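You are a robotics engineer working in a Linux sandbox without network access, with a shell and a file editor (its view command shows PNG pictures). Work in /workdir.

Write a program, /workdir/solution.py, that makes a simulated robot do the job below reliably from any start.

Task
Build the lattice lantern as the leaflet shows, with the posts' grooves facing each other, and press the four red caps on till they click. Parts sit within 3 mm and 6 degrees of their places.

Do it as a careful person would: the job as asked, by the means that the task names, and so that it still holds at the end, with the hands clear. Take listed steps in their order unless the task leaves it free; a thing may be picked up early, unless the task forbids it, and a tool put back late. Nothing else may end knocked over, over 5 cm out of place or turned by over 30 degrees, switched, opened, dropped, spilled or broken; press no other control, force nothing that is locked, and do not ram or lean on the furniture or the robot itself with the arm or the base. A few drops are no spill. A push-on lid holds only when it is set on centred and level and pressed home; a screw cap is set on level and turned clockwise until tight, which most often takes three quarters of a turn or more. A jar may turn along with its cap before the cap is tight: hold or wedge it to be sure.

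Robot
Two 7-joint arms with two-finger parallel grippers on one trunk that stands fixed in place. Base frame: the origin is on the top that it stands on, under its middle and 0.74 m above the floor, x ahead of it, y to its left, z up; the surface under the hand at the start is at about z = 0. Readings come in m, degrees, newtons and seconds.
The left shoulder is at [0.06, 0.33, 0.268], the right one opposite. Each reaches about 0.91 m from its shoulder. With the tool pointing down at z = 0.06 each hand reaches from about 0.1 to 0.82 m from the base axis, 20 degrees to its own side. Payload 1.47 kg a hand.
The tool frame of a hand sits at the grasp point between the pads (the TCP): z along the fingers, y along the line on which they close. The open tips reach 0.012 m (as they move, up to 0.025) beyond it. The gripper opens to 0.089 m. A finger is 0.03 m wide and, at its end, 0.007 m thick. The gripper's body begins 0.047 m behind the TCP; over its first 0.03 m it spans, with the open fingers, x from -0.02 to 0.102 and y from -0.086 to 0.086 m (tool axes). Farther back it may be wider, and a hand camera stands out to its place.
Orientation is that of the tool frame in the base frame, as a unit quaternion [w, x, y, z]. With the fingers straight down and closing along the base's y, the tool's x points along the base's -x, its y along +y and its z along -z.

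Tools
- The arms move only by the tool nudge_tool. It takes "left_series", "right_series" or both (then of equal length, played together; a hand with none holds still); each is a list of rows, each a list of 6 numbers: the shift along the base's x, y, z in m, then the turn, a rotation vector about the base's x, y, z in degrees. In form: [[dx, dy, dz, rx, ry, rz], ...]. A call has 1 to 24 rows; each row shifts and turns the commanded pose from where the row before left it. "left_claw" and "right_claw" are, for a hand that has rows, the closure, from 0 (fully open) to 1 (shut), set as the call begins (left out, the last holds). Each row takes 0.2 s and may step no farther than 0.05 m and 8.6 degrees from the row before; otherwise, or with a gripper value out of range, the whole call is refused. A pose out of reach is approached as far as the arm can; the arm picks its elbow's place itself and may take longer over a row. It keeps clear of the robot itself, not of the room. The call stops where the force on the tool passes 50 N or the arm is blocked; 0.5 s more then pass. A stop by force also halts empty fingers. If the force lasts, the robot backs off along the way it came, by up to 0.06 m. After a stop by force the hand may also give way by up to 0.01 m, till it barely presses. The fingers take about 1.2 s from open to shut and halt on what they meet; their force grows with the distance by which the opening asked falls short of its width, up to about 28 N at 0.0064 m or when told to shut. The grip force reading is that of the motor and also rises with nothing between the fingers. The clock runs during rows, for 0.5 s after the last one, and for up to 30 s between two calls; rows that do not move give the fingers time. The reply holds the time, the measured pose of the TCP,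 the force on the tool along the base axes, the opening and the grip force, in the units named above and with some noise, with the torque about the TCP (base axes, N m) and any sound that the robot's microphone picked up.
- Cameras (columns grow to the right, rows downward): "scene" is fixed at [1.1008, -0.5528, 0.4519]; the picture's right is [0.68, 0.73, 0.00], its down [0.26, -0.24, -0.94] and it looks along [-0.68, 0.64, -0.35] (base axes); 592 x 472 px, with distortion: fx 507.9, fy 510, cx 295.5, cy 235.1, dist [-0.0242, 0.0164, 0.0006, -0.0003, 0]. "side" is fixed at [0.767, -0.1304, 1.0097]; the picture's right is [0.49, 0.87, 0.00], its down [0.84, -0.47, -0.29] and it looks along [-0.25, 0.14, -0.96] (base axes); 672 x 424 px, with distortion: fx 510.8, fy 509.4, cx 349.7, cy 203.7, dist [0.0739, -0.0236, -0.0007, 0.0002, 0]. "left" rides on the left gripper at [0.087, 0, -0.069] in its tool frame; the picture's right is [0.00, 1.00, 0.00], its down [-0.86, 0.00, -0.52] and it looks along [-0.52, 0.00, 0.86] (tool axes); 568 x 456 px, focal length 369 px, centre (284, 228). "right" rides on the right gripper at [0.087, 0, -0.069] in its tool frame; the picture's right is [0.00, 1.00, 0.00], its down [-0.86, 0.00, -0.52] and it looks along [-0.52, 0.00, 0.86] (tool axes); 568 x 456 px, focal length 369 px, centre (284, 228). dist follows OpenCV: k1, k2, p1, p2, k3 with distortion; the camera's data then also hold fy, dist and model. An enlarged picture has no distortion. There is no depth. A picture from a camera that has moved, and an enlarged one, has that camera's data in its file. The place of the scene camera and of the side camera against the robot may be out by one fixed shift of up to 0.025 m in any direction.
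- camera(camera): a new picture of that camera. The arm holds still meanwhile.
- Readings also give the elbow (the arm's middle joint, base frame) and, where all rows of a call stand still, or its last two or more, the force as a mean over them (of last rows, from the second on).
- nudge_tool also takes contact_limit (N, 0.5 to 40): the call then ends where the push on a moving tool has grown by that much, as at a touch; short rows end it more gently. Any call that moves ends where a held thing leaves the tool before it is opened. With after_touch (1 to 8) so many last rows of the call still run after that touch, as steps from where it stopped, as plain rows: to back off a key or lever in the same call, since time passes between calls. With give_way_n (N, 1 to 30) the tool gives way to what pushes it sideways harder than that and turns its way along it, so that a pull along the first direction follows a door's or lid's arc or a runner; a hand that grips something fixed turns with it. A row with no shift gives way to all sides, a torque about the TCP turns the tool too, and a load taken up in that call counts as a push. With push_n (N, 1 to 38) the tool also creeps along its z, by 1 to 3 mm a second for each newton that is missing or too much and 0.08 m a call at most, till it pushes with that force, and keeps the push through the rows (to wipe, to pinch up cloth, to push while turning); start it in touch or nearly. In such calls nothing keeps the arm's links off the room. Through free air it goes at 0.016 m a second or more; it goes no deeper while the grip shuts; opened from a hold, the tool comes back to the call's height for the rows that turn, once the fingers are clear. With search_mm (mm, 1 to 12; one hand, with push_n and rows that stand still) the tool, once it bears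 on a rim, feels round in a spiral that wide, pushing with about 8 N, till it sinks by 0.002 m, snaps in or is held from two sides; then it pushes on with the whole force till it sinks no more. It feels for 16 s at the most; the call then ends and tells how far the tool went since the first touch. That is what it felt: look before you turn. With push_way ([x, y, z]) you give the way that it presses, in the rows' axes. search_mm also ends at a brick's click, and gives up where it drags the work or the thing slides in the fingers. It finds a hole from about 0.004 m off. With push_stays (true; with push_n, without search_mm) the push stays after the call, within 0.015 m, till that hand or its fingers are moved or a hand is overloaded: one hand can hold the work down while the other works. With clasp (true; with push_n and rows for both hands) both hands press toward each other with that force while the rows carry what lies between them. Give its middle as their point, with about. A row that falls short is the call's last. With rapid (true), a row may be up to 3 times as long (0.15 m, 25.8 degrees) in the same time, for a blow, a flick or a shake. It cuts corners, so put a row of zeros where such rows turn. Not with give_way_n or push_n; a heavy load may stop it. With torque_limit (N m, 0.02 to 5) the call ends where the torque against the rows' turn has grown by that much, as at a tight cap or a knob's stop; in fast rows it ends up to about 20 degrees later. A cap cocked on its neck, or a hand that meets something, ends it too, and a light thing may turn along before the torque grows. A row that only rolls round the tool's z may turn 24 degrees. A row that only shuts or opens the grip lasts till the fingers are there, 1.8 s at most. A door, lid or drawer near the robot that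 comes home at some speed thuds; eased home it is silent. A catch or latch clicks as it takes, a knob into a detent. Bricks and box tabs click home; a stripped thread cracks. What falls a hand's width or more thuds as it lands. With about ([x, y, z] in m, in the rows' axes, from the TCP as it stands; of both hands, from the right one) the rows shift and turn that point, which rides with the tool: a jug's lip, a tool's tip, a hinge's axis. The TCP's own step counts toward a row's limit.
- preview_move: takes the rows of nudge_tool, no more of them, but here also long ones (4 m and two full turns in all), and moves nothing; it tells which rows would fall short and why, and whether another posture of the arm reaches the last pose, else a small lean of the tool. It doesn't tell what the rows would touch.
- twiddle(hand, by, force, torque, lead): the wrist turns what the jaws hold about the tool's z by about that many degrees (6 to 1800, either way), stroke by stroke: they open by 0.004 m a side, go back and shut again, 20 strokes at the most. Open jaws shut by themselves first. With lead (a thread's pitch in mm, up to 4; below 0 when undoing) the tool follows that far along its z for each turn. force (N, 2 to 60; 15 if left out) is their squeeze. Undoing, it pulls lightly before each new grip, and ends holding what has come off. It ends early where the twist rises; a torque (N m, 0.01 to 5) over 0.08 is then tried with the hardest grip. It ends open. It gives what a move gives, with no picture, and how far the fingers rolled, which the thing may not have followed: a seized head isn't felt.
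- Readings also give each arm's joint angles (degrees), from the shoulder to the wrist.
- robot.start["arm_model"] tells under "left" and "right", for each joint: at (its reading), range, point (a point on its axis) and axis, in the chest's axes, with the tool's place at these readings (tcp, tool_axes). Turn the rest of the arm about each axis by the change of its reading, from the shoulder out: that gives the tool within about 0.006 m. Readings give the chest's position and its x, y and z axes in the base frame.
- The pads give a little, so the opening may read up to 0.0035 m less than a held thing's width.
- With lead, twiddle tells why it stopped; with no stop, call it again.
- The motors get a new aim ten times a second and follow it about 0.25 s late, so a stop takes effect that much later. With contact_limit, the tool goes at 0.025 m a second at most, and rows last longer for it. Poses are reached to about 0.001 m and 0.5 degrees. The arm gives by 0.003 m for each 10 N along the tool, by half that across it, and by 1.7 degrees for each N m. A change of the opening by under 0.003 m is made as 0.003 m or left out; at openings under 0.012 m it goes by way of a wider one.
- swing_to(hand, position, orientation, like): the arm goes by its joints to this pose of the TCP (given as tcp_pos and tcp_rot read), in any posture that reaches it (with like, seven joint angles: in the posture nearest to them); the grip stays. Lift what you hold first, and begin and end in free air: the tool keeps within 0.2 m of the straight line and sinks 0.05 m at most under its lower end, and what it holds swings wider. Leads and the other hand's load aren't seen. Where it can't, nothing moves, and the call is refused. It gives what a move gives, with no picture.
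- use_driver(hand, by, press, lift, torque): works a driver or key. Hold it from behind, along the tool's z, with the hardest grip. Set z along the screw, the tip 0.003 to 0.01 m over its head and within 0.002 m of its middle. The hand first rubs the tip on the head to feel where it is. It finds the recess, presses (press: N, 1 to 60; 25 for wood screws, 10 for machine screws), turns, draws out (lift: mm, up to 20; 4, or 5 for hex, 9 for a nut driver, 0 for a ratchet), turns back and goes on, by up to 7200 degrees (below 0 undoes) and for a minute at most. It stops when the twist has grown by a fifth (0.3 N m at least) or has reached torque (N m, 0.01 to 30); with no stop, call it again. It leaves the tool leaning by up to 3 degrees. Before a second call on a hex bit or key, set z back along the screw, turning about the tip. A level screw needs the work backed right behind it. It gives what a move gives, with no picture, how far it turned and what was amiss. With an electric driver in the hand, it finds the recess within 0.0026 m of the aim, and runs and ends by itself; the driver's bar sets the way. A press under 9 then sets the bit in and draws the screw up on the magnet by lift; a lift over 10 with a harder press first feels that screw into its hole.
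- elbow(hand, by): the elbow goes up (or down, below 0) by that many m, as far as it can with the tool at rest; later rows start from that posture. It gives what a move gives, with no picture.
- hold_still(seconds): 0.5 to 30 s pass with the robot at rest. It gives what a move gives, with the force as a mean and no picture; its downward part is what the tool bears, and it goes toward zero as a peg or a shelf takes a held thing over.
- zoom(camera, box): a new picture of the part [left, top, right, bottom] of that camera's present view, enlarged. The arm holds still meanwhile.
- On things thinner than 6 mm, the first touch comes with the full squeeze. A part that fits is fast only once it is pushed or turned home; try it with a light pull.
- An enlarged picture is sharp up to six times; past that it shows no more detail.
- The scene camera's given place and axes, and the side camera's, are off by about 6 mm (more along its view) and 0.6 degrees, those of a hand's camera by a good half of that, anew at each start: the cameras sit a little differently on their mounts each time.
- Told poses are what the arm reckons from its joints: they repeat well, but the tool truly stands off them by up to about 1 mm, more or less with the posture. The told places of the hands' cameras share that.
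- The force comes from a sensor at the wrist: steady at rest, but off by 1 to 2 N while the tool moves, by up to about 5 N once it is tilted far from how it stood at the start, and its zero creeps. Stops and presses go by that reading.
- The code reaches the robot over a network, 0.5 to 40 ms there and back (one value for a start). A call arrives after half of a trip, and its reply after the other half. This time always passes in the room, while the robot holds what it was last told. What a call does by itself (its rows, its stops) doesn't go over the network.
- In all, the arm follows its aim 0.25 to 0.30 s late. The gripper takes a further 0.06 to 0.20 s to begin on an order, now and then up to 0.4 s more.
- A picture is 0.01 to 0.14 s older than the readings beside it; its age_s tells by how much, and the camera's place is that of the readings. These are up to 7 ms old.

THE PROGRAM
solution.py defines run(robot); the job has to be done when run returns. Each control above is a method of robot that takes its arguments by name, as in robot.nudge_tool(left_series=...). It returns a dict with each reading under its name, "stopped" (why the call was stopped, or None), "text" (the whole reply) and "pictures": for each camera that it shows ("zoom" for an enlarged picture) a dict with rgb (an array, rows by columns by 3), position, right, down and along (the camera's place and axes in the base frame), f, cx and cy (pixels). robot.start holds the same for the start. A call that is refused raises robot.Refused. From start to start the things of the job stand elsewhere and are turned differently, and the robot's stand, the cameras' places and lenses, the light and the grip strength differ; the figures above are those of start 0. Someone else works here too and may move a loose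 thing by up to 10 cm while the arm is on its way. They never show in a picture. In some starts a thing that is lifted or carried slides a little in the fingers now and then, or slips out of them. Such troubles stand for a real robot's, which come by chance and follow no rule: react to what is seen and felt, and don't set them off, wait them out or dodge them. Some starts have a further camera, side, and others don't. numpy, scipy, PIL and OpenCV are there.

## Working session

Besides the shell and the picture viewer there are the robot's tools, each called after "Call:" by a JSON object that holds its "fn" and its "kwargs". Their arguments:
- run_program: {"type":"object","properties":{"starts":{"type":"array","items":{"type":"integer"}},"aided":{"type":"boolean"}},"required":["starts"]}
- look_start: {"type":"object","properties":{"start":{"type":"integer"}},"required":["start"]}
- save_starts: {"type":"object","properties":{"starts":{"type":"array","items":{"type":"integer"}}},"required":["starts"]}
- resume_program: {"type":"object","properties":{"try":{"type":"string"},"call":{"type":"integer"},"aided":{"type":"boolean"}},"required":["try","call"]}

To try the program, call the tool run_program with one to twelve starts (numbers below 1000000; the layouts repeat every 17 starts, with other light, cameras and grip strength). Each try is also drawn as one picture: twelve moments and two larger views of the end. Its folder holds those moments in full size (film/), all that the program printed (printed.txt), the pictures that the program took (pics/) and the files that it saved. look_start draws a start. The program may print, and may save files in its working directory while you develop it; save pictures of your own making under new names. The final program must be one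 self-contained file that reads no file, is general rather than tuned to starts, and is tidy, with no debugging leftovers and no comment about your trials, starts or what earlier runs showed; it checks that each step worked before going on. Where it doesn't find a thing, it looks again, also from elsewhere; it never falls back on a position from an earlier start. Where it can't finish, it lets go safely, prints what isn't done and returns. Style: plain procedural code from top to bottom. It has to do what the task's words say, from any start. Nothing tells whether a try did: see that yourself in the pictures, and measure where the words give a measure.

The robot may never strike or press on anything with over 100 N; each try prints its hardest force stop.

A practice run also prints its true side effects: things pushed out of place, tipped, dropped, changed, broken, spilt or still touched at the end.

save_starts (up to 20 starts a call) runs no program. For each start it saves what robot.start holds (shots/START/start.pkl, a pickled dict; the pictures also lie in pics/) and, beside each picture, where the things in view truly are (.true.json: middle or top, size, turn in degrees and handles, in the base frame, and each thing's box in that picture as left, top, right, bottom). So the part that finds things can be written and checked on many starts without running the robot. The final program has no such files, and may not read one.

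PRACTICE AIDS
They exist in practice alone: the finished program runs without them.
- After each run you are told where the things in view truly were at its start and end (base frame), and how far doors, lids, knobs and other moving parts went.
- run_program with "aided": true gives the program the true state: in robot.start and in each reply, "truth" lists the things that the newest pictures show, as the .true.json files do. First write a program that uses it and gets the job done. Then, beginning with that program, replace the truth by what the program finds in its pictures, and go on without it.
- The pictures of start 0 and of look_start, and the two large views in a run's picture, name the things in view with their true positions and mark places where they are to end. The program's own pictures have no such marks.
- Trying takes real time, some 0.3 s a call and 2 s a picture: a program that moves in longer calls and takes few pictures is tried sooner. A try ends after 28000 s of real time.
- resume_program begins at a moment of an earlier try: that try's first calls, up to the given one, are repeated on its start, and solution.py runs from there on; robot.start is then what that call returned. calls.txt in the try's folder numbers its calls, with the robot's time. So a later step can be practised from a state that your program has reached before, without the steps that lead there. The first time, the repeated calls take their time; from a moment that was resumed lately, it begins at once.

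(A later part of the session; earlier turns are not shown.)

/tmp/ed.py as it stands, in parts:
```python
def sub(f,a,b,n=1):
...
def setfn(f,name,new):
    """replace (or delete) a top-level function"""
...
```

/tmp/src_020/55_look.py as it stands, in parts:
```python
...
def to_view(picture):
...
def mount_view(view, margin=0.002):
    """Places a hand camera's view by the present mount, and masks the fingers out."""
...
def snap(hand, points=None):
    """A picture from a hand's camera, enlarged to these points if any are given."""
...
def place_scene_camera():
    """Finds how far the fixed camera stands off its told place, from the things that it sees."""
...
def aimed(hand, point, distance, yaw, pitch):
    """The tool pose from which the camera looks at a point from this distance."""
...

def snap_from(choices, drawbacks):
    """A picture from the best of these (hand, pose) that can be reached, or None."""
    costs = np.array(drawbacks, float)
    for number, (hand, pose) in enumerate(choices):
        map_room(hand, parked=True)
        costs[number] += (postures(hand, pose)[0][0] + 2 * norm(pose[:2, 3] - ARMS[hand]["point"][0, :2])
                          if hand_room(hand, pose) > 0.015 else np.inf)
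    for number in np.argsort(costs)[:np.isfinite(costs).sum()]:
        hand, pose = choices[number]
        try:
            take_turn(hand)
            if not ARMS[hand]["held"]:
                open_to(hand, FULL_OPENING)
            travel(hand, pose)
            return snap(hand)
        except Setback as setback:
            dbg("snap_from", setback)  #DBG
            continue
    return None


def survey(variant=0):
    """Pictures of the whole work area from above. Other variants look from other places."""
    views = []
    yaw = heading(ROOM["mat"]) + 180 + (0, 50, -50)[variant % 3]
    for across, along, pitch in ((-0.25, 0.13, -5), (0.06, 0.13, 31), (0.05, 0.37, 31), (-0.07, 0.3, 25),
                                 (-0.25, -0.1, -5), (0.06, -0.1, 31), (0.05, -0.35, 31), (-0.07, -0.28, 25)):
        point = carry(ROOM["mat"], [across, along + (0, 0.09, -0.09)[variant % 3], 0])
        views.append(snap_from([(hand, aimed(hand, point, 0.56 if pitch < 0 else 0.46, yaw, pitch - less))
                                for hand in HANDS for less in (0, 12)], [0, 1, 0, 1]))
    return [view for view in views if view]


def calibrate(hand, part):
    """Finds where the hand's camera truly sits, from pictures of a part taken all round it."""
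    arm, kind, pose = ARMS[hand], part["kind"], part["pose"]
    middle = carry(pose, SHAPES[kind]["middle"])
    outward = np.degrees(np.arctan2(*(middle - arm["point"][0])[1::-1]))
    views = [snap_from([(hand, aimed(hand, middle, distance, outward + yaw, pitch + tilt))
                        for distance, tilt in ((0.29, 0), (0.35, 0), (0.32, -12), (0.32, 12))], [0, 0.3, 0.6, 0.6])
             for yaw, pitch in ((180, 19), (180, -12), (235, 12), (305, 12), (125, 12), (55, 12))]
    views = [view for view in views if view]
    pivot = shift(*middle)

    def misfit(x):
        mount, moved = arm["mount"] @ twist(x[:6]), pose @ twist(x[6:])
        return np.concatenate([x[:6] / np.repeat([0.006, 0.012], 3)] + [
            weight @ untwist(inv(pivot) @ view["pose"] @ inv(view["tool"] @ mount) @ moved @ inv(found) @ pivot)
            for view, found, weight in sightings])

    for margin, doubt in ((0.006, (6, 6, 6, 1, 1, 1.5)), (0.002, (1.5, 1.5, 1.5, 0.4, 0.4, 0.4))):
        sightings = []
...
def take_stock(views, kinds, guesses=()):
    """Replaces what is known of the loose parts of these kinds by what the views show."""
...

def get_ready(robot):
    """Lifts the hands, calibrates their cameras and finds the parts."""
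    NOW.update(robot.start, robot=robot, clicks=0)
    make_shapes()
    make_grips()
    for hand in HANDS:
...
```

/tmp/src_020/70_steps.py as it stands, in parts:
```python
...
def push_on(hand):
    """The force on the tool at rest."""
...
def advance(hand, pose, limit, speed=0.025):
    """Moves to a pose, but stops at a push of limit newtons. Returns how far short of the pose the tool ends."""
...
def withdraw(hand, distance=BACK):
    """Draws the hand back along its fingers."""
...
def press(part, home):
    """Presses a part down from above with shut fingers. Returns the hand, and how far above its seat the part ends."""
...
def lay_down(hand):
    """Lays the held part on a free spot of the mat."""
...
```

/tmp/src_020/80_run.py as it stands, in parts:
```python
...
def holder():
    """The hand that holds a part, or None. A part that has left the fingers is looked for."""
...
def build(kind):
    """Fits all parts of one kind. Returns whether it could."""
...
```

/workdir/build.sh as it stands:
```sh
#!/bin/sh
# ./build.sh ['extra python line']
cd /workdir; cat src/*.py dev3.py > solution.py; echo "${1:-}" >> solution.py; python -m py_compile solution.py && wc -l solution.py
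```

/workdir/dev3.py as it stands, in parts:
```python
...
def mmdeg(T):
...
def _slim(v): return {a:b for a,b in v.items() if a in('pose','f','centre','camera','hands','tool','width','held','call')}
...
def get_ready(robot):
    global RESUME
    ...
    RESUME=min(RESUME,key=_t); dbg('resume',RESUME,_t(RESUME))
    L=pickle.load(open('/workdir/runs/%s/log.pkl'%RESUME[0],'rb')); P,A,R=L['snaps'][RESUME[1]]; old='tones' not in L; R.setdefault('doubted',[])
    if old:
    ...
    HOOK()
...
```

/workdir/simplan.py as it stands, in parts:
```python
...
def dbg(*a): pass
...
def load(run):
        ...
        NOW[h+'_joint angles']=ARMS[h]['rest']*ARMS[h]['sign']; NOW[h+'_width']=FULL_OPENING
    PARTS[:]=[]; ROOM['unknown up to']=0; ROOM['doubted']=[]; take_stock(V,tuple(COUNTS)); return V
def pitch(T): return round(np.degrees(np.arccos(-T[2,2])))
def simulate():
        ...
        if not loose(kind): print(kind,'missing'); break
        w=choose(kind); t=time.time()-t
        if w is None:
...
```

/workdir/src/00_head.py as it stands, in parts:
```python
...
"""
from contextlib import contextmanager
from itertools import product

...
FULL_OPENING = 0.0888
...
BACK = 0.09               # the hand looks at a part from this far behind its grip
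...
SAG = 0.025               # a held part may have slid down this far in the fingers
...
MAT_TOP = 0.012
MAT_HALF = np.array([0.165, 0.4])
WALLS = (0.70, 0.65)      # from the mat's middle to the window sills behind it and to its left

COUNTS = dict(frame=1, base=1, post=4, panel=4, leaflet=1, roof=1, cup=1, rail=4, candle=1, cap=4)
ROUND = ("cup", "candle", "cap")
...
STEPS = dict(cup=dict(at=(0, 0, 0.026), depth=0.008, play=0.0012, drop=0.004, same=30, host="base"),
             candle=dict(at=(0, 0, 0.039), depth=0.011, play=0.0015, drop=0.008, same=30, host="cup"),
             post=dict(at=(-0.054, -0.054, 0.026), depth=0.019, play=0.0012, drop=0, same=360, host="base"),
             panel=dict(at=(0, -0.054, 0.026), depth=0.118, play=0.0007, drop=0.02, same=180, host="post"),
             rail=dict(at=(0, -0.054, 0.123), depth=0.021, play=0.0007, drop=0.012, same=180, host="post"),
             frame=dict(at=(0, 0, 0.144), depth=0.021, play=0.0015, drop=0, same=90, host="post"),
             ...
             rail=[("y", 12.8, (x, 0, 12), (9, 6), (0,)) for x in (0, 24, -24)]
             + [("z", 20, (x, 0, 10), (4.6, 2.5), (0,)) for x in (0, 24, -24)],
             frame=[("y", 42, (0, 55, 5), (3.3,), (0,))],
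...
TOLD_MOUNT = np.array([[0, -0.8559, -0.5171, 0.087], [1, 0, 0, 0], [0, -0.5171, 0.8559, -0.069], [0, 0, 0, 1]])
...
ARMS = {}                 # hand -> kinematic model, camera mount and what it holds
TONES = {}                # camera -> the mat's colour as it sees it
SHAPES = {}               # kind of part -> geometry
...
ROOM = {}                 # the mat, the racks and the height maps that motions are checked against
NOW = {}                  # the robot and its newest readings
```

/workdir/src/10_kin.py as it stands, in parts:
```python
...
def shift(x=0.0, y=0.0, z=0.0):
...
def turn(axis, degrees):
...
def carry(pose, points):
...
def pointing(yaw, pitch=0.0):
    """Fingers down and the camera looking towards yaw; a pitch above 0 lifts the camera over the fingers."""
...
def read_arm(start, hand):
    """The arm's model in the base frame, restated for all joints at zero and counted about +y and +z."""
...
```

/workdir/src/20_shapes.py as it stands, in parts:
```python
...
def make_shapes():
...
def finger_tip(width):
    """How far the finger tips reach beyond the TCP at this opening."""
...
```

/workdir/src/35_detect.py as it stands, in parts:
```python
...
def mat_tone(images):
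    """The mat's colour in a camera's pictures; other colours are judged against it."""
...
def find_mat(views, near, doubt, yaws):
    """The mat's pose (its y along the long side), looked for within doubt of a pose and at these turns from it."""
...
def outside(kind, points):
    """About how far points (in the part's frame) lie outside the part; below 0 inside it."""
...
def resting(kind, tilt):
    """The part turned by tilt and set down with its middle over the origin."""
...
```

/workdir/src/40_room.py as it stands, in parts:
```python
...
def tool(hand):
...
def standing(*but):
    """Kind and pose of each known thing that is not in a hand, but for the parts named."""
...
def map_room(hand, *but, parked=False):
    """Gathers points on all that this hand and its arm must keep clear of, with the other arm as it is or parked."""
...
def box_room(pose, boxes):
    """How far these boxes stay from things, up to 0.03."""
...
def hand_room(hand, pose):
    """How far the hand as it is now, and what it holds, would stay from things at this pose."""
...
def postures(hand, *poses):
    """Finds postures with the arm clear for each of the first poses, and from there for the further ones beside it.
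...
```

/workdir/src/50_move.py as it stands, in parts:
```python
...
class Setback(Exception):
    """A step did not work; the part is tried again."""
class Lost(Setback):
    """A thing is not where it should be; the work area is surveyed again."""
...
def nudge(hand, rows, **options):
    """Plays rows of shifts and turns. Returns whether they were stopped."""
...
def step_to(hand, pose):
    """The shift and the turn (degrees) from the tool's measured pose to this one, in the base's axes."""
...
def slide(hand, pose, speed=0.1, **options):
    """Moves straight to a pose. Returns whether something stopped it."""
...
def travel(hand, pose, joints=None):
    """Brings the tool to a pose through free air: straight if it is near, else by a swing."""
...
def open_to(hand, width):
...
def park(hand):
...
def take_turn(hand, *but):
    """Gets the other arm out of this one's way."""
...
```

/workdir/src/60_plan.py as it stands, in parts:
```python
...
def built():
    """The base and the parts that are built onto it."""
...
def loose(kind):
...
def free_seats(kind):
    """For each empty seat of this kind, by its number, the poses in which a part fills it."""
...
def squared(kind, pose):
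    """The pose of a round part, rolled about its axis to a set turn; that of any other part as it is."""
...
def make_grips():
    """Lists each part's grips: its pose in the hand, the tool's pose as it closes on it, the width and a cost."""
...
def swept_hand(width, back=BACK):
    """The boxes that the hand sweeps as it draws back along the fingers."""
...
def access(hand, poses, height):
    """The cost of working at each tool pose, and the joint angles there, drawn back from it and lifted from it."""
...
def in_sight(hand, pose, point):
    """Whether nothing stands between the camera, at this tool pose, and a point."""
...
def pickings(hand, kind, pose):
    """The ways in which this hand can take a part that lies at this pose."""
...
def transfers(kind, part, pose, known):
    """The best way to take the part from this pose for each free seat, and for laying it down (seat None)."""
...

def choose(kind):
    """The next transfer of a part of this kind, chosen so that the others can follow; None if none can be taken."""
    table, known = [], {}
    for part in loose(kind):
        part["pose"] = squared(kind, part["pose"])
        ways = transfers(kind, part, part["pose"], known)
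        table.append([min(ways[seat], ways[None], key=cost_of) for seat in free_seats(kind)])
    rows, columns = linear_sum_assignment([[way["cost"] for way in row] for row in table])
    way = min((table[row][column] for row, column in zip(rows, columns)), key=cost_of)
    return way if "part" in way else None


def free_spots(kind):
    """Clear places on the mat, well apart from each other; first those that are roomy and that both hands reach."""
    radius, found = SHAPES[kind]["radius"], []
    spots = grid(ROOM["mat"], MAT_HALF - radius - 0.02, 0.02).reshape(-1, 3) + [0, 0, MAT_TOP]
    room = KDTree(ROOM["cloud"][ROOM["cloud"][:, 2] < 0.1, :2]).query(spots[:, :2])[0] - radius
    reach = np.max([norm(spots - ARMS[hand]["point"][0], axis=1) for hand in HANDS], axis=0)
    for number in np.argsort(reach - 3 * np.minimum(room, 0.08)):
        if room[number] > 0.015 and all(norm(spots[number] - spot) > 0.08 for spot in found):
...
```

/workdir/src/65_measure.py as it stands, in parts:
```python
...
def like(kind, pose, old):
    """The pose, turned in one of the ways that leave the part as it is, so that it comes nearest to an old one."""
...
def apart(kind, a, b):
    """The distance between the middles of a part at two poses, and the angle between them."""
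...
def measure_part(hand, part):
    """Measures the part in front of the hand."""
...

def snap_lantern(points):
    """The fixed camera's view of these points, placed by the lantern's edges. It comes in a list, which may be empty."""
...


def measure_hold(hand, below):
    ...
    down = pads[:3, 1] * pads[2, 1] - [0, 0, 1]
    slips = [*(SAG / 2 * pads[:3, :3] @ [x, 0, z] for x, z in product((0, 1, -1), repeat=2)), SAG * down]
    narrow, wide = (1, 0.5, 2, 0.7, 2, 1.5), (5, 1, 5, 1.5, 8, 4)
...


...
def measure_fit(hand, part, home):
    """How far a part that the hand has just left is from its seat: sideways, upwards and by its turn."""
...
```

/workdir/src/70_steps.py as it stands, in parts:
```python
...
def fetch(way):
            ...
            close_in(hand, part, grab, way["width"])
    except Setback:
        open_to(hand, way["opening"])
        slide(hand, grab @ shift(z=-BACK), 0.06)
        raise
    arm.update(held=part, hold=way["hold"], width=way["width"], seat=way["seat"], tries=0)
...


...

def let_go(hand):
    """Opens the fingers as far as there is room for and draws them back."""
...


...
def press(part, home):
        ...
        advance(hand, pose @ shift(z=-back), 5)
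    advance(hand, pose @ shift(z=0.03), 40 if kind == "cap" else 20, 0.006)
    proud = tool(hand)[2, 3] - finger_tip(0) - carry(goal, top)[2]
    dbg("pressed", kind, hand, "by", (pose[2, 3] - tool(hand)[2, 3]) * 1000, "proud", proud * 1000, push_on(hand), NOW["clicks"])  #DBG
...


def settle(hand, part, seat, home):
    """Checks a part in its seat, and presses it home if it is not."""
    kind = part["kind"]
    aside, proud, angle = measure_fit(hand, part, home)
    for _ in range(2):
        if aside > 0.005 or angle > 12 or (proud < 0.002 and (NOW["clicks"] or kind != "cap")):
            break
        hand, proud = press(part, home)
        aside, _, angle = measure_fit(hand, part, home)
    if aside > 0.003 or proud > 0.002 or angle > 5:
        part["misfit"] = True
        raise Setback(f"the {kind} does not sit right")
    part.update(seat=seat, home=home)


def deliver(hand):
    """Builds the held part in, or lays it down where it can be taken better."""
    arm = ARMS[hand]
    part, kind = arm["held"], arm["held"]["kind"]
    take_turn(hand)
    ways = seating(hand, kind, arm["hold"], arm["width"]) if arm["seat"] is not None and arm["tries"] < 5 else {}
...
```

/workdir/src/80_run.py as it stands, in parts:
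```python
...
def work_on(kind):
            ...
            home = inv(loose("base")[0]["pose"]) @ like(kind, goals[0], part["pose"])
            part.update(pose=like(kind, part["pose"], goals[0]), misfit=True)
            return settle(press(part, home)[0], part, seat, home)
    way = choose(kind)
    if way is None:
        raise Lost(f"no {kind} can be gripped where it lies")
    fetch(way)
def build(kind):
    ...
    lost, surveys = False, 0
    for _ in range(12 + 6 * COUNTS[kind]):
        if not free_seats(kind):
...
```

```bash
cd /workdir && grep -h "calibrated\|scene camera" runs/020*/dbg.txt | cut -c1-130; cat > /tmp/e2.py <<'E'
exec(open('/tmp/ed.py').read())
sub('65_measure.py','SAG / 2 * pads','0.6 * SAG * pads')
sub('00_head.py','from itertools import product','from itertools import product, takewhile')
sub('00_head.py','''WALLS = (0.70''','''TABLE = np.array([[-0.3, -0.47], [0.19, 0.46]])      # about the mat's middle: where a part's middle is safe on the table
WALLS = (0.70''')
# --- looking
setfn('55_look.py','snap_from','''
def go_to(choices, drawbacks):
    """Takes an open hand to the best of these (hand, pose) that can be reached. Returns that hand, or None."""
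    costs = np.array(drawbacks, float)
    for number, (hand, pose) in enumerate(choices):
        map_room(hand, parked=True)
        costs[number] += (postures(hand, pose)[0][0] + 2 * norm(pose[:2, 3] - ARMS[hand]["point"][0, :2])
                          if hand_room(hand, pose) > 0.015 else np.inf)
    for number in np.argsort(costs)[:np.isfinite(costs).sum()]:
        hand, pose = choices[number]
        with suppress(Setback):
            take_turn(hand)
            if not ARMS[hand]["held"]:
                open_to(hand, FULL_OPENING)
            travel(hand, pose)
            return hand
    return None


def snap_from(choices, drawbacks):
    """A picture from the best of these (hand, pose), in a list that is empty if none can be reached."""
    hand = go_to(choices, drawbacks)
    return [snap(hand)] if hand else []
''')
sub('00_head.py','import contextmanager','import contextmanager, suppress')
sub('55_look.py','''        views.append(snap_from([(hand, aimed(hand, point, 0.56 if pitch < 0 else 0.46, yaw, pitch - less))
                                for hand in HANDS for less in (0, 12)], [0, 1, 0, 1]))
    return [view for view in views if view]''','''        views += snap_from([(hand, aimed(hand, point, 0.56 if pitch < 0 else 0.46, yaw, pitch - less))
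                            for hand in HANDS for less in (0, 12)], [0, 1, 0, 1])
    return views''')
sub('55_look.py','''    views = [snap_from([(hand, aimed(hand, middle, distance, outward + yaw, pitch + tilt))
                        for distance, tilt in ((0.29, 0), (0.35, 0), (0.32, -12), (0.32, 12))], [0, 0.3, 0.6, 0.6])
             for yaw, pitch in ((180, 19), (180, -12), (235, 12), (305, 12), (125, 12), (55, 12))]
    views = [view for view in views if view]
    pivot = shift(*middle)
''','''    views, pivot = [], shift(*middle)
    for yaw, pitch in ((180, 19), (180, -12), (235, 12), (305, 12), (125, 12), (55, 12)):
        views += snap_from([(hand, aimed(hand, middle, distance, outward + yaw, pitch + tilt))
                            for distance, tilt in ((0.29, 0), (0.35, 0), (0.32, -12), (0.32, 12))], [0, 0.3, 0.6, 0.6])
''')
setfn('55_look.py','get_ready','''
def first_survey():
    """Finds the mat and the large things on it, looking again from elsewhere if need be. Returns the views."""
    views = []
    for variant in range(3):
        views += survey(variant)
        mat = find_mat(views, ROOM["mat"], 0.3, np.arange(-90, 90, 3)) if variant else ROOM["mat"]
        mat = None if mat is None else find_mat(views, mat, 0.06, np.arange(-5, 5.1, 0.5))
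        if mat is not None:
            ROOM["mat"] = mat
            for camera, lens in (("scene", ROOM["scene"]), *((hand, ARMS[hand]["lens"]) for hand in HANDS)):
                TONES[camera] = mat_tone([view["image"] for view in views if view["camera"] == camera] + [lens["image"]])
            take_stock(views, ("frame", "base", "post", "panel", "leaflet"))
            if loose("base") and (loose("leaflet") or variant == 2):
                return views
    raise Lost("the lantern's base is not seen")


def get_ready(robot):
    """Lifts the hands, calibrates their cameras and finds the parts."""
    NOW.update(robot.start, robot=robot, clicks=0)
    make_shapes()
    make_grips()
    for hand in HANDS:
        ARMS[hand] = dict(read_arm(robot.start, hand), lens=to_view(robot.start["pictures"][hand]), mount=TOLD_MOUNT,
                          calibrated=False, held=None, shunned=[])
    ahead = shift(0.45)
    mat = find_mat([to_view(picture) for picture in robot.start["pictures"].values()], ahead, 0.4, np.arange(-90, 90, 3))
    ROOM.update({"mat": ahead if mat is None else mat, "unknown up to": 0.27, "doubted": [], "fumbled": [],
                 "scene": dict(to_view(robot.start["pictures"]["scene"]), error=np.eye(4), placed=False)})
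    for hand in HANDS:
        slide(hand, shift(z=max(0.38 - tool(hand)[2, 3], 0)) @ tool(hand))
    for hand in HANDS:
        park(hand)
    views = first_survey()
    ROOM["unknown up to"] = 0.07
    for hand in HANDS[::-1]:
        for board in sorted(loose("base") + loose("frame"), key=lambda part: norm(part["pose"][:3, 3] - ARMS[hand]["point"][0])):
            if not ARMS[hand]["calibrated"]:
                calibrate(hand, board)
    views = [mount_view(view) for view in views]
    NOW["dbg survey"] = [_slim(v) for v in views]  #DBG
    ROOM["mat"] = find_mat(views, ROOM["mat"], 0.03, np.arange(-1, 1.1, 0.25))
    take_stock(views, tuple(COUNTS))
    ROOM["unknown up to"] = 0
    place_scene_camera()
''')
# --- planning
setfn('60_plan.py','choose','''
def choose(kind):
    """The next transfer of a part of this kind (or None), and the parts that cannot be taken where they lie.

    The seats are shared out so that the other parts can follow. Those at the sides, the easiest to reach, come last.
    """
    table, stuck, known, seats = [], [], {}, free_seats(kind)
    for part in loose(kind):
        part["pose"] = squared(kind, part["pose"])
        ways = transfers(kind, part, part["pose"], known)
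        table.append([min(ways[seat], ways[None], key=cost_of) for seat in seats])
        fumbles = sum(name == kind and apart(kind, pose, part["pose"])[0] < 0.004 for name, pose in ROOM["fumbled"])
        if fumbles > 1 or all("part" not in way for way in table[-1]):
            stuck.append(part)
    aside = [abs((inv(ROOM["mat"]) @ (goals[0] - loose("base")[0]["pose"]))[1, 3]) > 0.027 for goals in seats.values()]
    pairs = zip(*linear_sum_assignment([[way["cost"] for way in row] for row in table]))
    ways = [dict(table[row][column], cost=table[row][column]["cost"] + 10 * aside[column]) for row, column in pairs]
    return min((way for way in ways if "part" in way), key=cost_of, default=None), stuck
''')
open('/workdir/src/60_plan.py','a').write('''def drag_paths(part):
    """The paths (a corner and an end, as shifts) along which a part can be drawn over what it lies on."""
    kind, mat = part["kind"], ROOM["mat"]
    skin, middle = carry(part["pose"], SHAPES[kind]["skin"]), carry(part["pose"], SHAPES[kind]["middle"])
    low = skin[skin[:, 2] < MAT_TOP - 0.005]
    bounds = TABLE if len(low) else np.array([0.01 - MAT_HALF, MAT_HALF - 0.01])
    here = carry(inv(mat), middle)[:2]

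    def room(offset):
        place = here + offset @ mat[:3, :2]
        if (place < np.minimum(bounds[0], here) - 1e-6).any() or (place > np.maximum(bounds[1], here) + 1e-6).any():
            return -1
        rooms = [outside(name, carry(inv(pose), skin + offset)).min() for name, pose in standing(part)
                 if norm(carry(pose, SHAPES[name]["middle"]) - middle - offset) < SHAPES[name]["radius"] + 0.08]
        return min([(np.abs(carry(inv(mat), low + offset)[:, :2]) - MAT_HALF).max(axis=1).min(initial=1), *rooms])

    def walk(start, step, count):
        return list(takewhile(lambda offset: room(offset) > need, (start + step * n for n in range(1, count))))

    start = np.zeros(3)
    need = np.clip(room(start) - 0.001, -0.004, 0.004)
    corners = [start] + walk(start, 0.02 * mat[:3, 1], 20) + walk(start, -0.02 * mat[:3, 1], 20)
    paths = [(corner, end) for corner in corners for side in (0.003, -0.003)
             for end in [corner] + walk(corner, side * mat[:3, 0], 28)[::-1][::2]]
    return [path for path in paths if norm(path[1]) > 0.005]


def dragging(part):
    """The best way to draw a low part to where it can be gripped: hand, pose on the part, joints and path; or None."""
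    kind, pose = part["kind"], part["pose"]
    skin, middle = carry(pose, SHAPES[kind]["skin"]), carry(pose, SHAPES[kind]["middle"])
    if skin[:, 2].max() > 0.06:
        return None
    top = shift(*middle[:2], skin[np.argsort(norm(skin[:, :2] - middle[:2], axis=1))[:30], 2].max())
    lengthwise = np.degrees(np.arctan2(*pose[1::-1, 2 if kind in ROUND else 0]))
    touches = [(top @ pointing(lengthwise + yaw) @ turn("x", lean) @ shift(0, 0.007 * np.sign(lean), -finger_tip(0)),
                abs(np.sin(np.radians(yaw)))) for yaw in range(0, 360, 45) for lean in (0, 15, -15, 30, -30)]
    poses, best = np.array([touch for touch, _ in touches]), dict(cost=np.inf)
    for corner, end in sorted(drag_paths(part), key=lambda path: norm(path[0]) + norm(path[1] - path[0])):
        cost, grips = 4 * (norm(corner) + norm(end - corner)), []
        if cost + 1 > best["cost"]:
            break
        for hand in HANDS:
            map_room(hand, part, parked=True)
            grips += pickings(hand, kind, squared(kind, shift(*end) @ pose))
        cost += min(map(cost_of, grips), default=np.inf)
        offsets = np.r_[np.linspace(0 * corner, corner, 8), np.linspace(corner, end, 4)]
        for hand in HANDS if cost < best["cost"] else []:
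            map_room(hand, part, parked=True)
            costs, (_, drawn, _) = access(hand, poses, 0.02)
            costs += postures(hand, poses, *(shift(*offset) @ poses for offset in offsets[[4, 7, -1]]))[0]
            for (touch, askew), joints, awkward in zip(touches, drawn, costs):
                if cost + (askew + awkward) / 4 < best["cost"] and all(
                        box_room(shift(*offset) @ touch, swept_hand(0)) > 0.002 for offset in offsets):
                    best = dict(cost=cost + (askew + awkward) / 4, hand=hand, touch=touch, joints=joints, path=(corner, end))
    return best if "hand" in best else None


''')
sub('65_measure.py','''def snap_lantern(''','''def inspect(part):
    """Measures a part from close by, from wherever a hand can see it."""
    part["inspected"] = True
    middle = carry(part["pose"], SHAPES[part["kind"]]["middle"])
    choices = [(hand, aimed(hand, middle, 0.2, yaw, pitch)) for hand in HANDS for yaw in range(0, 360, 45) for pitch in (0, 25)]
    map_room("left", part, parked=True)
    hand = go_to(choices, [2 * (not in_sight(hand, pose, middle)) for hand, pose in choices])
    if hand:
        measure_part(hand, part)


def snap_lantern(''')
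# --- steps
sub('70_steps.py','''    except Setback:
        open_to(hand, way["opening"])
''','''    except Setback:
        ROOM["fumbled"].append((kind, part["pose"]))
        open_to(hand, way["opening"])
''')
sub('70_steps.py','''def let_go(''','''def drag(part, way):
    """Draws a part along under the tips of the shut fingers."""
    hand, touch, (corner, end) = way["hand"], way["touch"], way["path"]
    dbg("DRAG", hand, mmdeg(touch), corner * 1000, end * 1000, way["cost"])  #DBG
    ARMS[hand]["shunned"].append(touch)
    take_turn(hand)
    open_to(hand, 0)
    travel(hand, touch @ shift(z=-BACK), way["joints"])
    if advance(hand, touch @ shift(z=-0.008), 4) > 0.002 or advance(hand, touch @ shift(z=0.006), 2, 0.004) < 0.0015:
        withdraw(hand)
        raise Lost(f"the {part['kind']} is not felt where it was seen")
    dbg("touched", step_to(hand, touch) * 1000)  #DBG
    for leg in (corner, end - corner):
        count = int(np.ceil(norm(leg) / 0.006))
        if count:
            nudge(hand, [[0] * 6] + [[*leg / count, 0, 0, 0]] * count, push_n=6, push_way=[0, 0, -1])
            dbg("leg", step_to(hand, touch) * 1000, NOW[hand + "_contact_force"])  #DBG
    withdraw(hand)
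    part["pose"] = shift(*end) @ part["pose"]
    inspect(part)


def let_go(''')
sub('70_steps.py','''    advance(hand, pose @ shift(z=0.03), 40 if kind == "cap" else 20, 0.006)
''','''    free = push_on(hand)[2]
    for force in (18, 29, 38) if kind == "cap" else (18,):
        advance(hand, pose @ shift(z=0.03), max(force + free - push_on(hand)[2], 2), 0.004)
        dbg("stage", force, NOW[hand + "_contact_force"], NOW["clicks"])  #DBG
        if NOW["clicks"]:
            break
''')
setfn('70_steps.py','settle','''
def settle(hand, part, seat, home):
    """Checks a part in its seat, and presses it home if it is not. A cap is home once it has clicked."""
    kind = part["kind"]
    aside, proud, angle = measure_fit(hand, part, home)
    for _ in range(3):
        if aside > 0.005 or angle > 12 or (NOW["clicks"] if kind == "cap" else proud < 0.002):
            break
        hand, proud = press(part, home)
        if not NOW["clicks"]:
            aside, _, angle = measure_fit(hand, part, home)
    if kind == "cap" and NOW["clicks"]:
        part["pose"] = loose("base")[0]["pose"] @ home
    elif aside > 0.003 or proud > 0.002 or angle > 5:
        part["misfit"] = True
        raise Setback(f"the {kind} does not sit right")
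    elif kind == "cap":
        print("A cap was pressed down fully, but no click was heard.")
    part.update(seat=seat, home=home)
''')
sub('80_run.py','''            part.update(pose=like(kind, part["pose"], goals[0]), misfit=True)
''','''            part.update(pose=like(kind, part["pose"], goals[0]), misfit=True)
            NOW["clicks"] = 0
''')
sub('80_run.py','''    way = choose(kind)
    if way is None:
''','''    way, stuck = choose(kind)
    for part in loose(kind):
        on_table = carry(part["pose"], SHAPES[kind]["corners"])[:, 2].min() < MAT_TOP / 2
        if "inspected" not in part and (on_table or any(part is one for one in stuck)):
            return inspect(part)
    for part in stuck:
        plan = dragging(part)
        if plan:
            return drag(part, plan)
    if way is None:
''')
sub('80_run.py','range(12 + 6 * COUNTS[kind])','range(20 + 8 * COUNTS[kind])')
setfn('80_run.py','run','''
def stand_clear():
    """Lays down what a hand still holds, and parks both arms."""
    for _ in range(4):
        with suppress(Setback):
            hand = holder()
            if hand:
                take_turn(hand)
                lay_down(hand)
    for hand in HANDS * 2:
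        with suppress(Setback):
            park(hand)


def run(robot):
    to_do = list(STEPS)
    try:
        get_ready(robot)
        while to_do and build(to_do[0]):
            to_do.pop(0)
    except Setback as setback:
        print(f"Giving up: {setback}.")
    stand_clear()
    print(f"Not done: {', '.join(to_do)}." if to_do else "The lantern is built.")
''')
E
python /tmp/e2.py; sed -i "s/R.setdefault('doubted',\[\])/R.setdefault('doubted',[]); R.setdefault('fumbled',[])/" dev3.py; sed -i "s/ROOM\['doubted'\]=\[\];/ROOM['doubted']=[]; ROOM['fumbled']=[];/; s/w=choose(kind);/w=choose(kind)[0];/" simplan.py
cat > /tmp/a.py <<'E'
exec(open('/workdir/simplan.py').read().split("if __name__")[0])
for r,c,yaw in (('011_start4',(641,219),-89),('011_start7',(273,49),-83),('011_start12',(330,143),-92)):
    V=load(r); c=np.r_[c,6.4]/1e3
    p=min(loose('rail'),key=lambda p:norm(p['pose'][:3,3]-c)); p['pose']=shift(*c[:2])@turn('z',yaw)@resting('rail',turn('x',90))
    for kind in ('cup','candle','post','panel'):
        for q,(s,g) in zip(loose(kind),free_seats(kind).items()): q.update(seat=s,pose=g[0])
    t=time.time(); w,st=choose('rail'); print(r,len(st),time.time()-t,len(drag_paths(p)))
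    t=time.time(); d=dragging(p); print(time.time()-t,d and (d['hand'],d['cost'],mmdeg(d['touch']),np.array(d['path'])*1e3,d['joints']))
    if d:
        ws=transfers('rail',p,shift(*d['path'][1])@p['pose'],{}); print({s:(round(w['cost'],1),w.get('hand'),w.get('opening')) for s,w in ws.items()})
E
python /tmp/a.py
```

```text
[50 69s] calibrated right 6 6 0.5173 (1.3 4.6 -1.1|0.22 -0.04 -0.08) part (410.4 -163.3 13.1|-0.07 -0.01 0.19)
[70 94s] calibrated left 6 6 0.5015 (-0.2 2.4 -4.8|0.29 0.26 0.21) part (425.0 20.1 12.7|-0.02 0.03 -0.05)
[71 94s] scene camera (1.3 19.4 11.1|0.32 -0.13 0.04) 0.8743
[50 68s] calibrated right 6 6 0.6414 (-0.4 0.1 -0.3|0.26 0.11 0.05) part (410.2 -163.1 12.3|-0.02 -0.06 90.26)
[70 92s] calibrated left 6 6 0.5394 (1.4 -0.0 -4.3|-0.18 -0.51 0.16) part (424.9 20.0 12.6|-0.00 -0.03 90.15)
[71 92s] scene camera (-5.8 -4.9 -12.5|0.93 -0.29 0.20) 0.8558
[50 69s] calibrated right 6 6 0.5988 (-1.9 2.5 2.2|0.08 0.24 -0.10) part (410.0 -163.1 12.2|-0.05 0.06 90.16)
[70 94s] calibrated left 6 6 0.6107 (0.3 -0.5 -1.1|-0.07 -0.01 0.21) part (424.9 20.4 12.5|-0.00 0.06 0.17)
[71 94s] scene camera (9.8 5.5 9.5|-0.05 -0.12 -0.11) 0.8374
[50 67s] calibrated right 6 6 0.6628 (1.2 3.4 3.5|0.46 0.21 -0.25) part (410.0 -163.1 12.3|-0.00 -0.00 90.20)
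[70 92s] calibrated left 6 6 0.6346 (0.9 1.2 -1.7|-0.04 -0.07 0.14) part (424.9 20.0 11.4|0.03 0.00 0.12)
[71 92s] scene camera (13.0 -5.9 1.4|-0.34 0.03 0.01) 0.8316
[50 68s] calibrated right 6 6 0.6926 (-1.3 4.5 2.6|0.32 0.05 -0.08) part (409.7 -162.3 12.3|0.18 0.05 0.20)
[70 92s] calibrated left 6 6 0.5347 (-1.5 1.1 -1.3|0.48 -0.19 0.12) part (424.9 20.0 12.3|0.02 0.00 0.03)
[71 92s] scene camera (-5.5 -16.6 2.5|-0.22 -0.07 0.33) 0.8528
[50 70s] calibrated right 6 6 0.5702 (-3.5 1.7 7.6|-0.05 -0.12 -0.35) part (409.9 -162.6 12.4|0.10 -0.02 90.01)
[70 95s] calibrated left 6 6 0.8012 (-2.3 3.3 -2.6|-0.10 0.43 -0.10) part (425.5 20.1 12.0|0.03 0.00 0.01)
[71 95s] scene camera (0.8 7.9 5.6|0.19 0.28 -0.04) 0.8333
[50 73s] calibrated right 6 6 0.4131 (1.7 0.1 -4.4|0.14 0.18 0.00) part (316.3 -51.8 11.9|-0.05 -0.10 44.97)
[70 98s] calibrated left 6 6 0.7789 (0.9 2.6 -2.4|0.40 0.37 0.18) part (316.4 -53.0 13.8|-0.27 -0.08 45.01)
[71 98s] scene camera (-1.6 -11.6 -13.4|-0.61 -0.69 0.50) 0.8404
[50 75s] calibrated right 6 6 0.5998 (-1.7 3.9 -2.3|-0.04 -0.54 0.09) part (460.1 -12.7 12.2|-0.03 -0.00 90.00)
[70 100s] calibrated left 6 6 0.9689 (0.5 0.7 -5.9|0.05 0.02 0.01) part (475.1 169.8 12.3|-0.10 0.01 90.11)
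[71 100s] scene camera (11.2 -0.8 20.9|0.22 0.38 -0.25) 0.8534
011_start4 1 2.1471142768859863 91
5.96132755279541 None
011_start7 1 2.2931394577026367 657
23.01540780067444 ('right', np.float64(1.5071957048869815), '(285.9 50.6 34.2|125.93 -111.41 -14.67)', array([[  0., 180.,   0.],
       [ -9., 180.,   0.]]), array([ 52.31,  13.07,   0.  , 117.97,  12.24,  60.21, 128.16]))
{0: (np.float64(5.7), 'right', 0.034), 1: (2000, None, None), 2: (2000, None, None), 3: (2000, None, None), None: (np.float64(20.7), 'right', 0.034)}
011_start12 1 1.5038864612579346 126
20.86668038368225 ('left', np.float64(2.8855796751481324), '(330.0 143.0 36.9|-125.04 129.48 0.00)', array([[   0., -300.,    0.],
       [  -9., -300.,    0.]]), array([-34.71, -18.62,   0.  , 153.88,  -0.01,  44.73,  57.3 ]))
{0: (2000, None, None), 1: (2000, None, None), 2: (np.float64(6.1), 'left', 0.027), 3: (2000, None, None), None: (np.float64(21.0), 'left', 0.027)}
```

```bash
cd /workdir && cat > /tmp/a.py <<'E'
exec(open('/workdir/simplan.py').read().split("if __name__")[0])
for r,c,yaw in (('011_start4',(641,219),-89),):
    V=load(r); c=np.r_[c,6.4]/1e3
    p=min(loose('rail'),key=lambda p:norm(p['pose'][:3,3]-c)); p['pose']=shift(*c[:2])@turn('z',yaw)@resting('rail',turn('x',90))
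    for kind in ('cup','candle','post','panel'):
        for q,(s,g) in zip(loose(kind),free_seats(kind).items()): q.update(seat=s,pose=g[0])
    print([(np.array(x)[:,:2]*1e3).round().tolist() for x in drag_paths(p)][:20], np.max([x[1] for x in drag_paths(p)],axis=0))
    for dx in (6,9,10,11,12,15):
        ws=transfers('rail',p,shift(dx/1e3)@p['pose'],{}); print(dx,{s:(round(w['cost'],1),w.get('hand'),w.get('opening')) for s,w in ws.items()})
E
python /tmp/a.py
```

```text
[[[0.0, 0.0], [12.0, -0.0]], [[0.0, 0.0], [6.0, -0.0]], [[0.0, 20.0], [0.0, 20.0]], [[0.0, 20.0], [12.0, 20.0]], [[0.0, 20.0], [6.0, 20.0]], [[0.0, 20.0], [0.0, 20.0]], [[0.0, 40.0], [0.0, 40.0]], [[0.0, 40.0], [12.0, 40.0]], [[0.0, 40.0], [6.0, 40.0]], [[0.0, 40.0], [0.0, 40.0]], [[0.0, 60.0], [0.0, 60.0]], [[0.0, 60.0], [12.0, 60.0]], [[0.0, 60.0], [6.0, 60.0]], [[0.0, 60.0], [0.0, 60.0]], [[0.0, 80.0], [0.0, 80.0]], [[0.0, 80.0], [12.0, 80.0]], [[0.0, 80.0], [6.0, 80.0]], [[0.0, 80.0], [0.0, 80.0]], [[0.0, 100.0], [0.0, 100.0]], [[0.0, 100.0], [12.0, 100.0]]] [0.01 0.24 0.  ]
6 {0: (2000, None, None), 1: (2000, None, None), 2: (2000, None, None), 3: (2000, None, None), None: (2000, None, None)}
9 {0: (2000, None, None), 1: (2000, None, None), 2: (2000, None, None), 3: (2000, None, None), None: (2000, None, None)}
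10 {0: (2000, None, None), 1: (2000, None, None), 2: (2000, None, None), 3: (2000, None, None), None: (2000, None, None)}
11 {0: (2000, None, None), 1: (2000, None, None), 2: (2000, None, None), 3: (2000, None, None), None: (2000, None, None)}
12 {0: (2000, None, None), 1: (2000, None, None), 2: (2000, None, None), 3: (2000, None, None), None: (2000, None, None)}
15 {0: (2000, None, None), 1: (2000, None, None), 2: (np.float64(7.8), 'left', 0.034), 3: (2000, None, None), None: (np.float64(22.4), 'left', 0.034)}
```

```bash
cd /workdir && cat > /tmp/e3.py <<'E'
exec(open('/tmp/ed.py').read())
sub('00_head.py','(4.6, 2.5), (0,))','(4.4, 1), (0,))')
setfn('60_plan.py','drag_paths','''
def drag_paths(part):
    """The paths along which a part can be drawn over what it lies on, shortest first: length, corner and end."""
    kind, mat = part["kind"], ROOM["mat"]
    skin, middle = carry(part["pose"], SHAPES[kind]["skin"]), carry(part["pose"], SHAPES[kind]["middle"])
    low = skin[skin[:, 2] < MAT_TOP - 0.005]
    here = carry(inv(mat), middle)[:2]
    bounds = TABLE if len(low) else np.array([0.01 - MAT_HALF, MAT_HALF - 0.01])

    def room(offset):
        place = here + offset @ mat[:3, :2]
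        if (place < np.minimum(bounds[0], here) - 1e-6).any() or (place > np.maximum(bounds[1], here) + 1e-6).any():
            return -1
        rooms = [outside(name, carry(inv(pose), skin + offset)).min() for name, pose in standing(part)
                 if norm(carry(pose, SHAPES[name]["middle"]) - middle - offset) < SHAPES[name]["radius"] + 0.08]
        return min([(np.abs(carry(inv(mat), low + offset)[:, :2]) - MAT_HALF).max(axis=1).min(initial=1), *rooms])

    def walk(start, step, count):
        return list(takewhile(lambda offset: room(offset) > need, (start + step * n for n in range(1, count))))

    start = np.zeros(3)
    need = np.clip(room(start) - 0.001, -0.004, 0.004)
    corners = [start, *walk(start, 0.02 * mat[:3, 1], 20), *walk(start, -0.02 * mat[:3, 1], 20)]
    paths = [(norm(corner) + norm(end - corner), corner, end) for corner in corners
             for end in [corner, *walk(corner, 0.002 * mat[:3, 0], 50)[::-4], *walk(corner, -0.002 * mat[:3, 0], 50)[::-4]]]
    return sorted((path for path in paths if path[0] > 0.005), key=lambda path: path[0])
''')
setfn('60_plan.py','dragging','''
def touching(part, corner, end):
    """The best way to rest the shut fingers on a part while it is drawn along a path: hand, tool pose and joints."""
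    kind, pose = part["kind"], part["pose"]
    skin, middle = carry(pose, SHAPES[kind]["skin"]), carry(pose, SHAPES[kind]["middle"])
    top = shift(*middle[:2], skin[np.argsort(norm(skin[:, :2] - middle[:2], axis=1))[:30], 2].max())
    lengthwise = np.degrees(np.arctan2(*pose[1::-1, 2 if kind in ROUND else 0]))
    turns = list(product(range(0, 360, 45), (0, 15, -15, 30, -30)))
    poses = np.array([top @ pointing(lengthwise + yaw) @ turn("x", lean) @ shift(0, 0.007 * np.sign(lean), -finger_tip(0))
                      for yaw, lean in turns])
    shifts = [shift(*offset) for offset in (*np.linspace(0 * corner, corner, 9), *np.linspace(corner, end, 4))]
    ways = [dict(cost=np.inf)]
    for hand in HANDS:
        map_room(hand, part, parked=True)
        costs, (_, drawn, _) = access(hand, poses, 0.02)
        costs += postures(hand, poses, shifts[4] @ poses, shifts[8] @ poses, shifts[-1] @ poses)[0]
        ways += [dict(hand=hand, touch=touch, joints=joints, cost=cost + 2 * (yaw % 180 != 0))
                 for touch, joints, cost, (yaw, _) in zip(poses, drawn, costs, turns)
                 if cost < np.inf and all(box_room(moved @ touch, swept_hand(0)) > 0.002 for moved in shifts)]
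    return min(ways, key=cost_of)


def dragging(part):
    """The best way to draw a low part to where it can be gripped, or None."""
    kind, best, known, longest = part["kind"], dict(cost=np.inf), {}, 1
    if carry(part["pose"], SHAPES[kind]["corners"])[:, 2].max() > 0.06:
        return None
    for length, corner, end in drag_paths(part):
        if length > longest:
            break
        onward = min(transfers(kind, part, squared(kind, shift(*end) @ part["pose"]), known).values(), key=cost_of)
        if "part" in onward and onward["cost"] < best["cost"]:
            way = touching(part, corner, end)
            best = min(best, dict(way, path=(corner, end), cost=onward["cost"] + way["cost"] / 4 + 4 * length), key=cost_of)
            longest = min(longest, length + 0.05 if best["cost"] < np.inf else 1)
    return best if "hand" in best else None
''')
E
python /tmp/e3.py; cat > /tmp/a.py <<'E'
exec(open('/workdir/simplan.py').read().split("if __name__")[0])
for r,c,yaw in (('011_start4',(641,219),-89),('011_start7',(273,49),-83),('011_start12',(330,143),-92)):
    V=load(r); c=np.r_[c,6.4]/1e3
    p=min(loose('rail'),key=lambda p:norm(p['pose'][:3,3]-c)); p['pose']=shift(*c[:2])@turn('z',yaw)@resting('rail',turn('x',90))
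    for kind in ('cup','candle','post','panel'):
        for q,(s,g) in zip(loose(kind),free_seats(kind).items()): q.update(seat=s,pose=g[0])
    t=time.time(); w,st=choose('rail'); print(r,len(st),time.time()-t,len(drag_paths(p)))
    t=time.time(); d=dragging(p); print(time.time()-t,d and (d['hand'],d['cost'],mmdeg(d['touch']),(np.array(d['path'])*1e3).round().tolist(),d['joints']))
    if d:
        ws=transfers('rail',p,shift(*d['path'][1])@p['pose'],{}); print({s:(round(float(w['cost']),1),w.get('hand'),w.get('opening')) for s,w in ws.items()})
E
python /tmp/a.py
```

```text
011_start4 1 1.8457155227661133 70
4.5488200187683105 ('left', np.float64(8.781218991853406), '(641.0 219.0 36.9|-128.39 126.16 0.00)', [[0.0, 0.0, 0.0], [12.0, -0.0, 0.0]], array([-35.23,  32.36,  30.  ,  94.31, -18.34,  58.28,  89.65]))
{0: (2000.0, None, None), 1: (2000.0, None, None), 2: (8.0, 'left', 0.027), 3: (2000.0, None, None), None: (22.6, 'left', 0.027)}
011_start7 1 2.0120372772216797 584
31.400968551635742 ('right', np.float64(6.894322490716743), '(285.9 50.6 34.2|125.93 -111.41 -14.67)', [[0.0, 140.0, 0.0], [-18.0, 140.0, 0.0]], array([ 52.31,  13.07,   0.  , 117.97,  12.24,  60.21, 128.16]))
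{0: (6.2, 'right', 0.044), 1: (2000.0, None, None), 2: (10.9, 'left', 0.027), 3: (2000.0, None, None), None: (21.2, 'right', 0.044)}
011_start12 1 1.8477189540863037 102
11.418375253677368 ('left', np.float64(7.941562956819632), '(330.0 143.0 36.9|-125.04 129.48 0.00)', [[0.0, -300.0, 0.0], [-10.0, -300.0, 0.0]], array([-34.71, -18.62,   0.  , 153.88,  -0.01,  44.73,  57.3 ]))
{0: (8.4, 'right', 0.027), 1: (2000.0, None, None), 2: (6.1, 'left', 0.034), 3: (2000.0, None, None), None: (21.0, 'left', 0.034)}
```

```bash
cd /workdir && ./build.sh 'MAXSET=15'
```

```text
2069 solution.py
```

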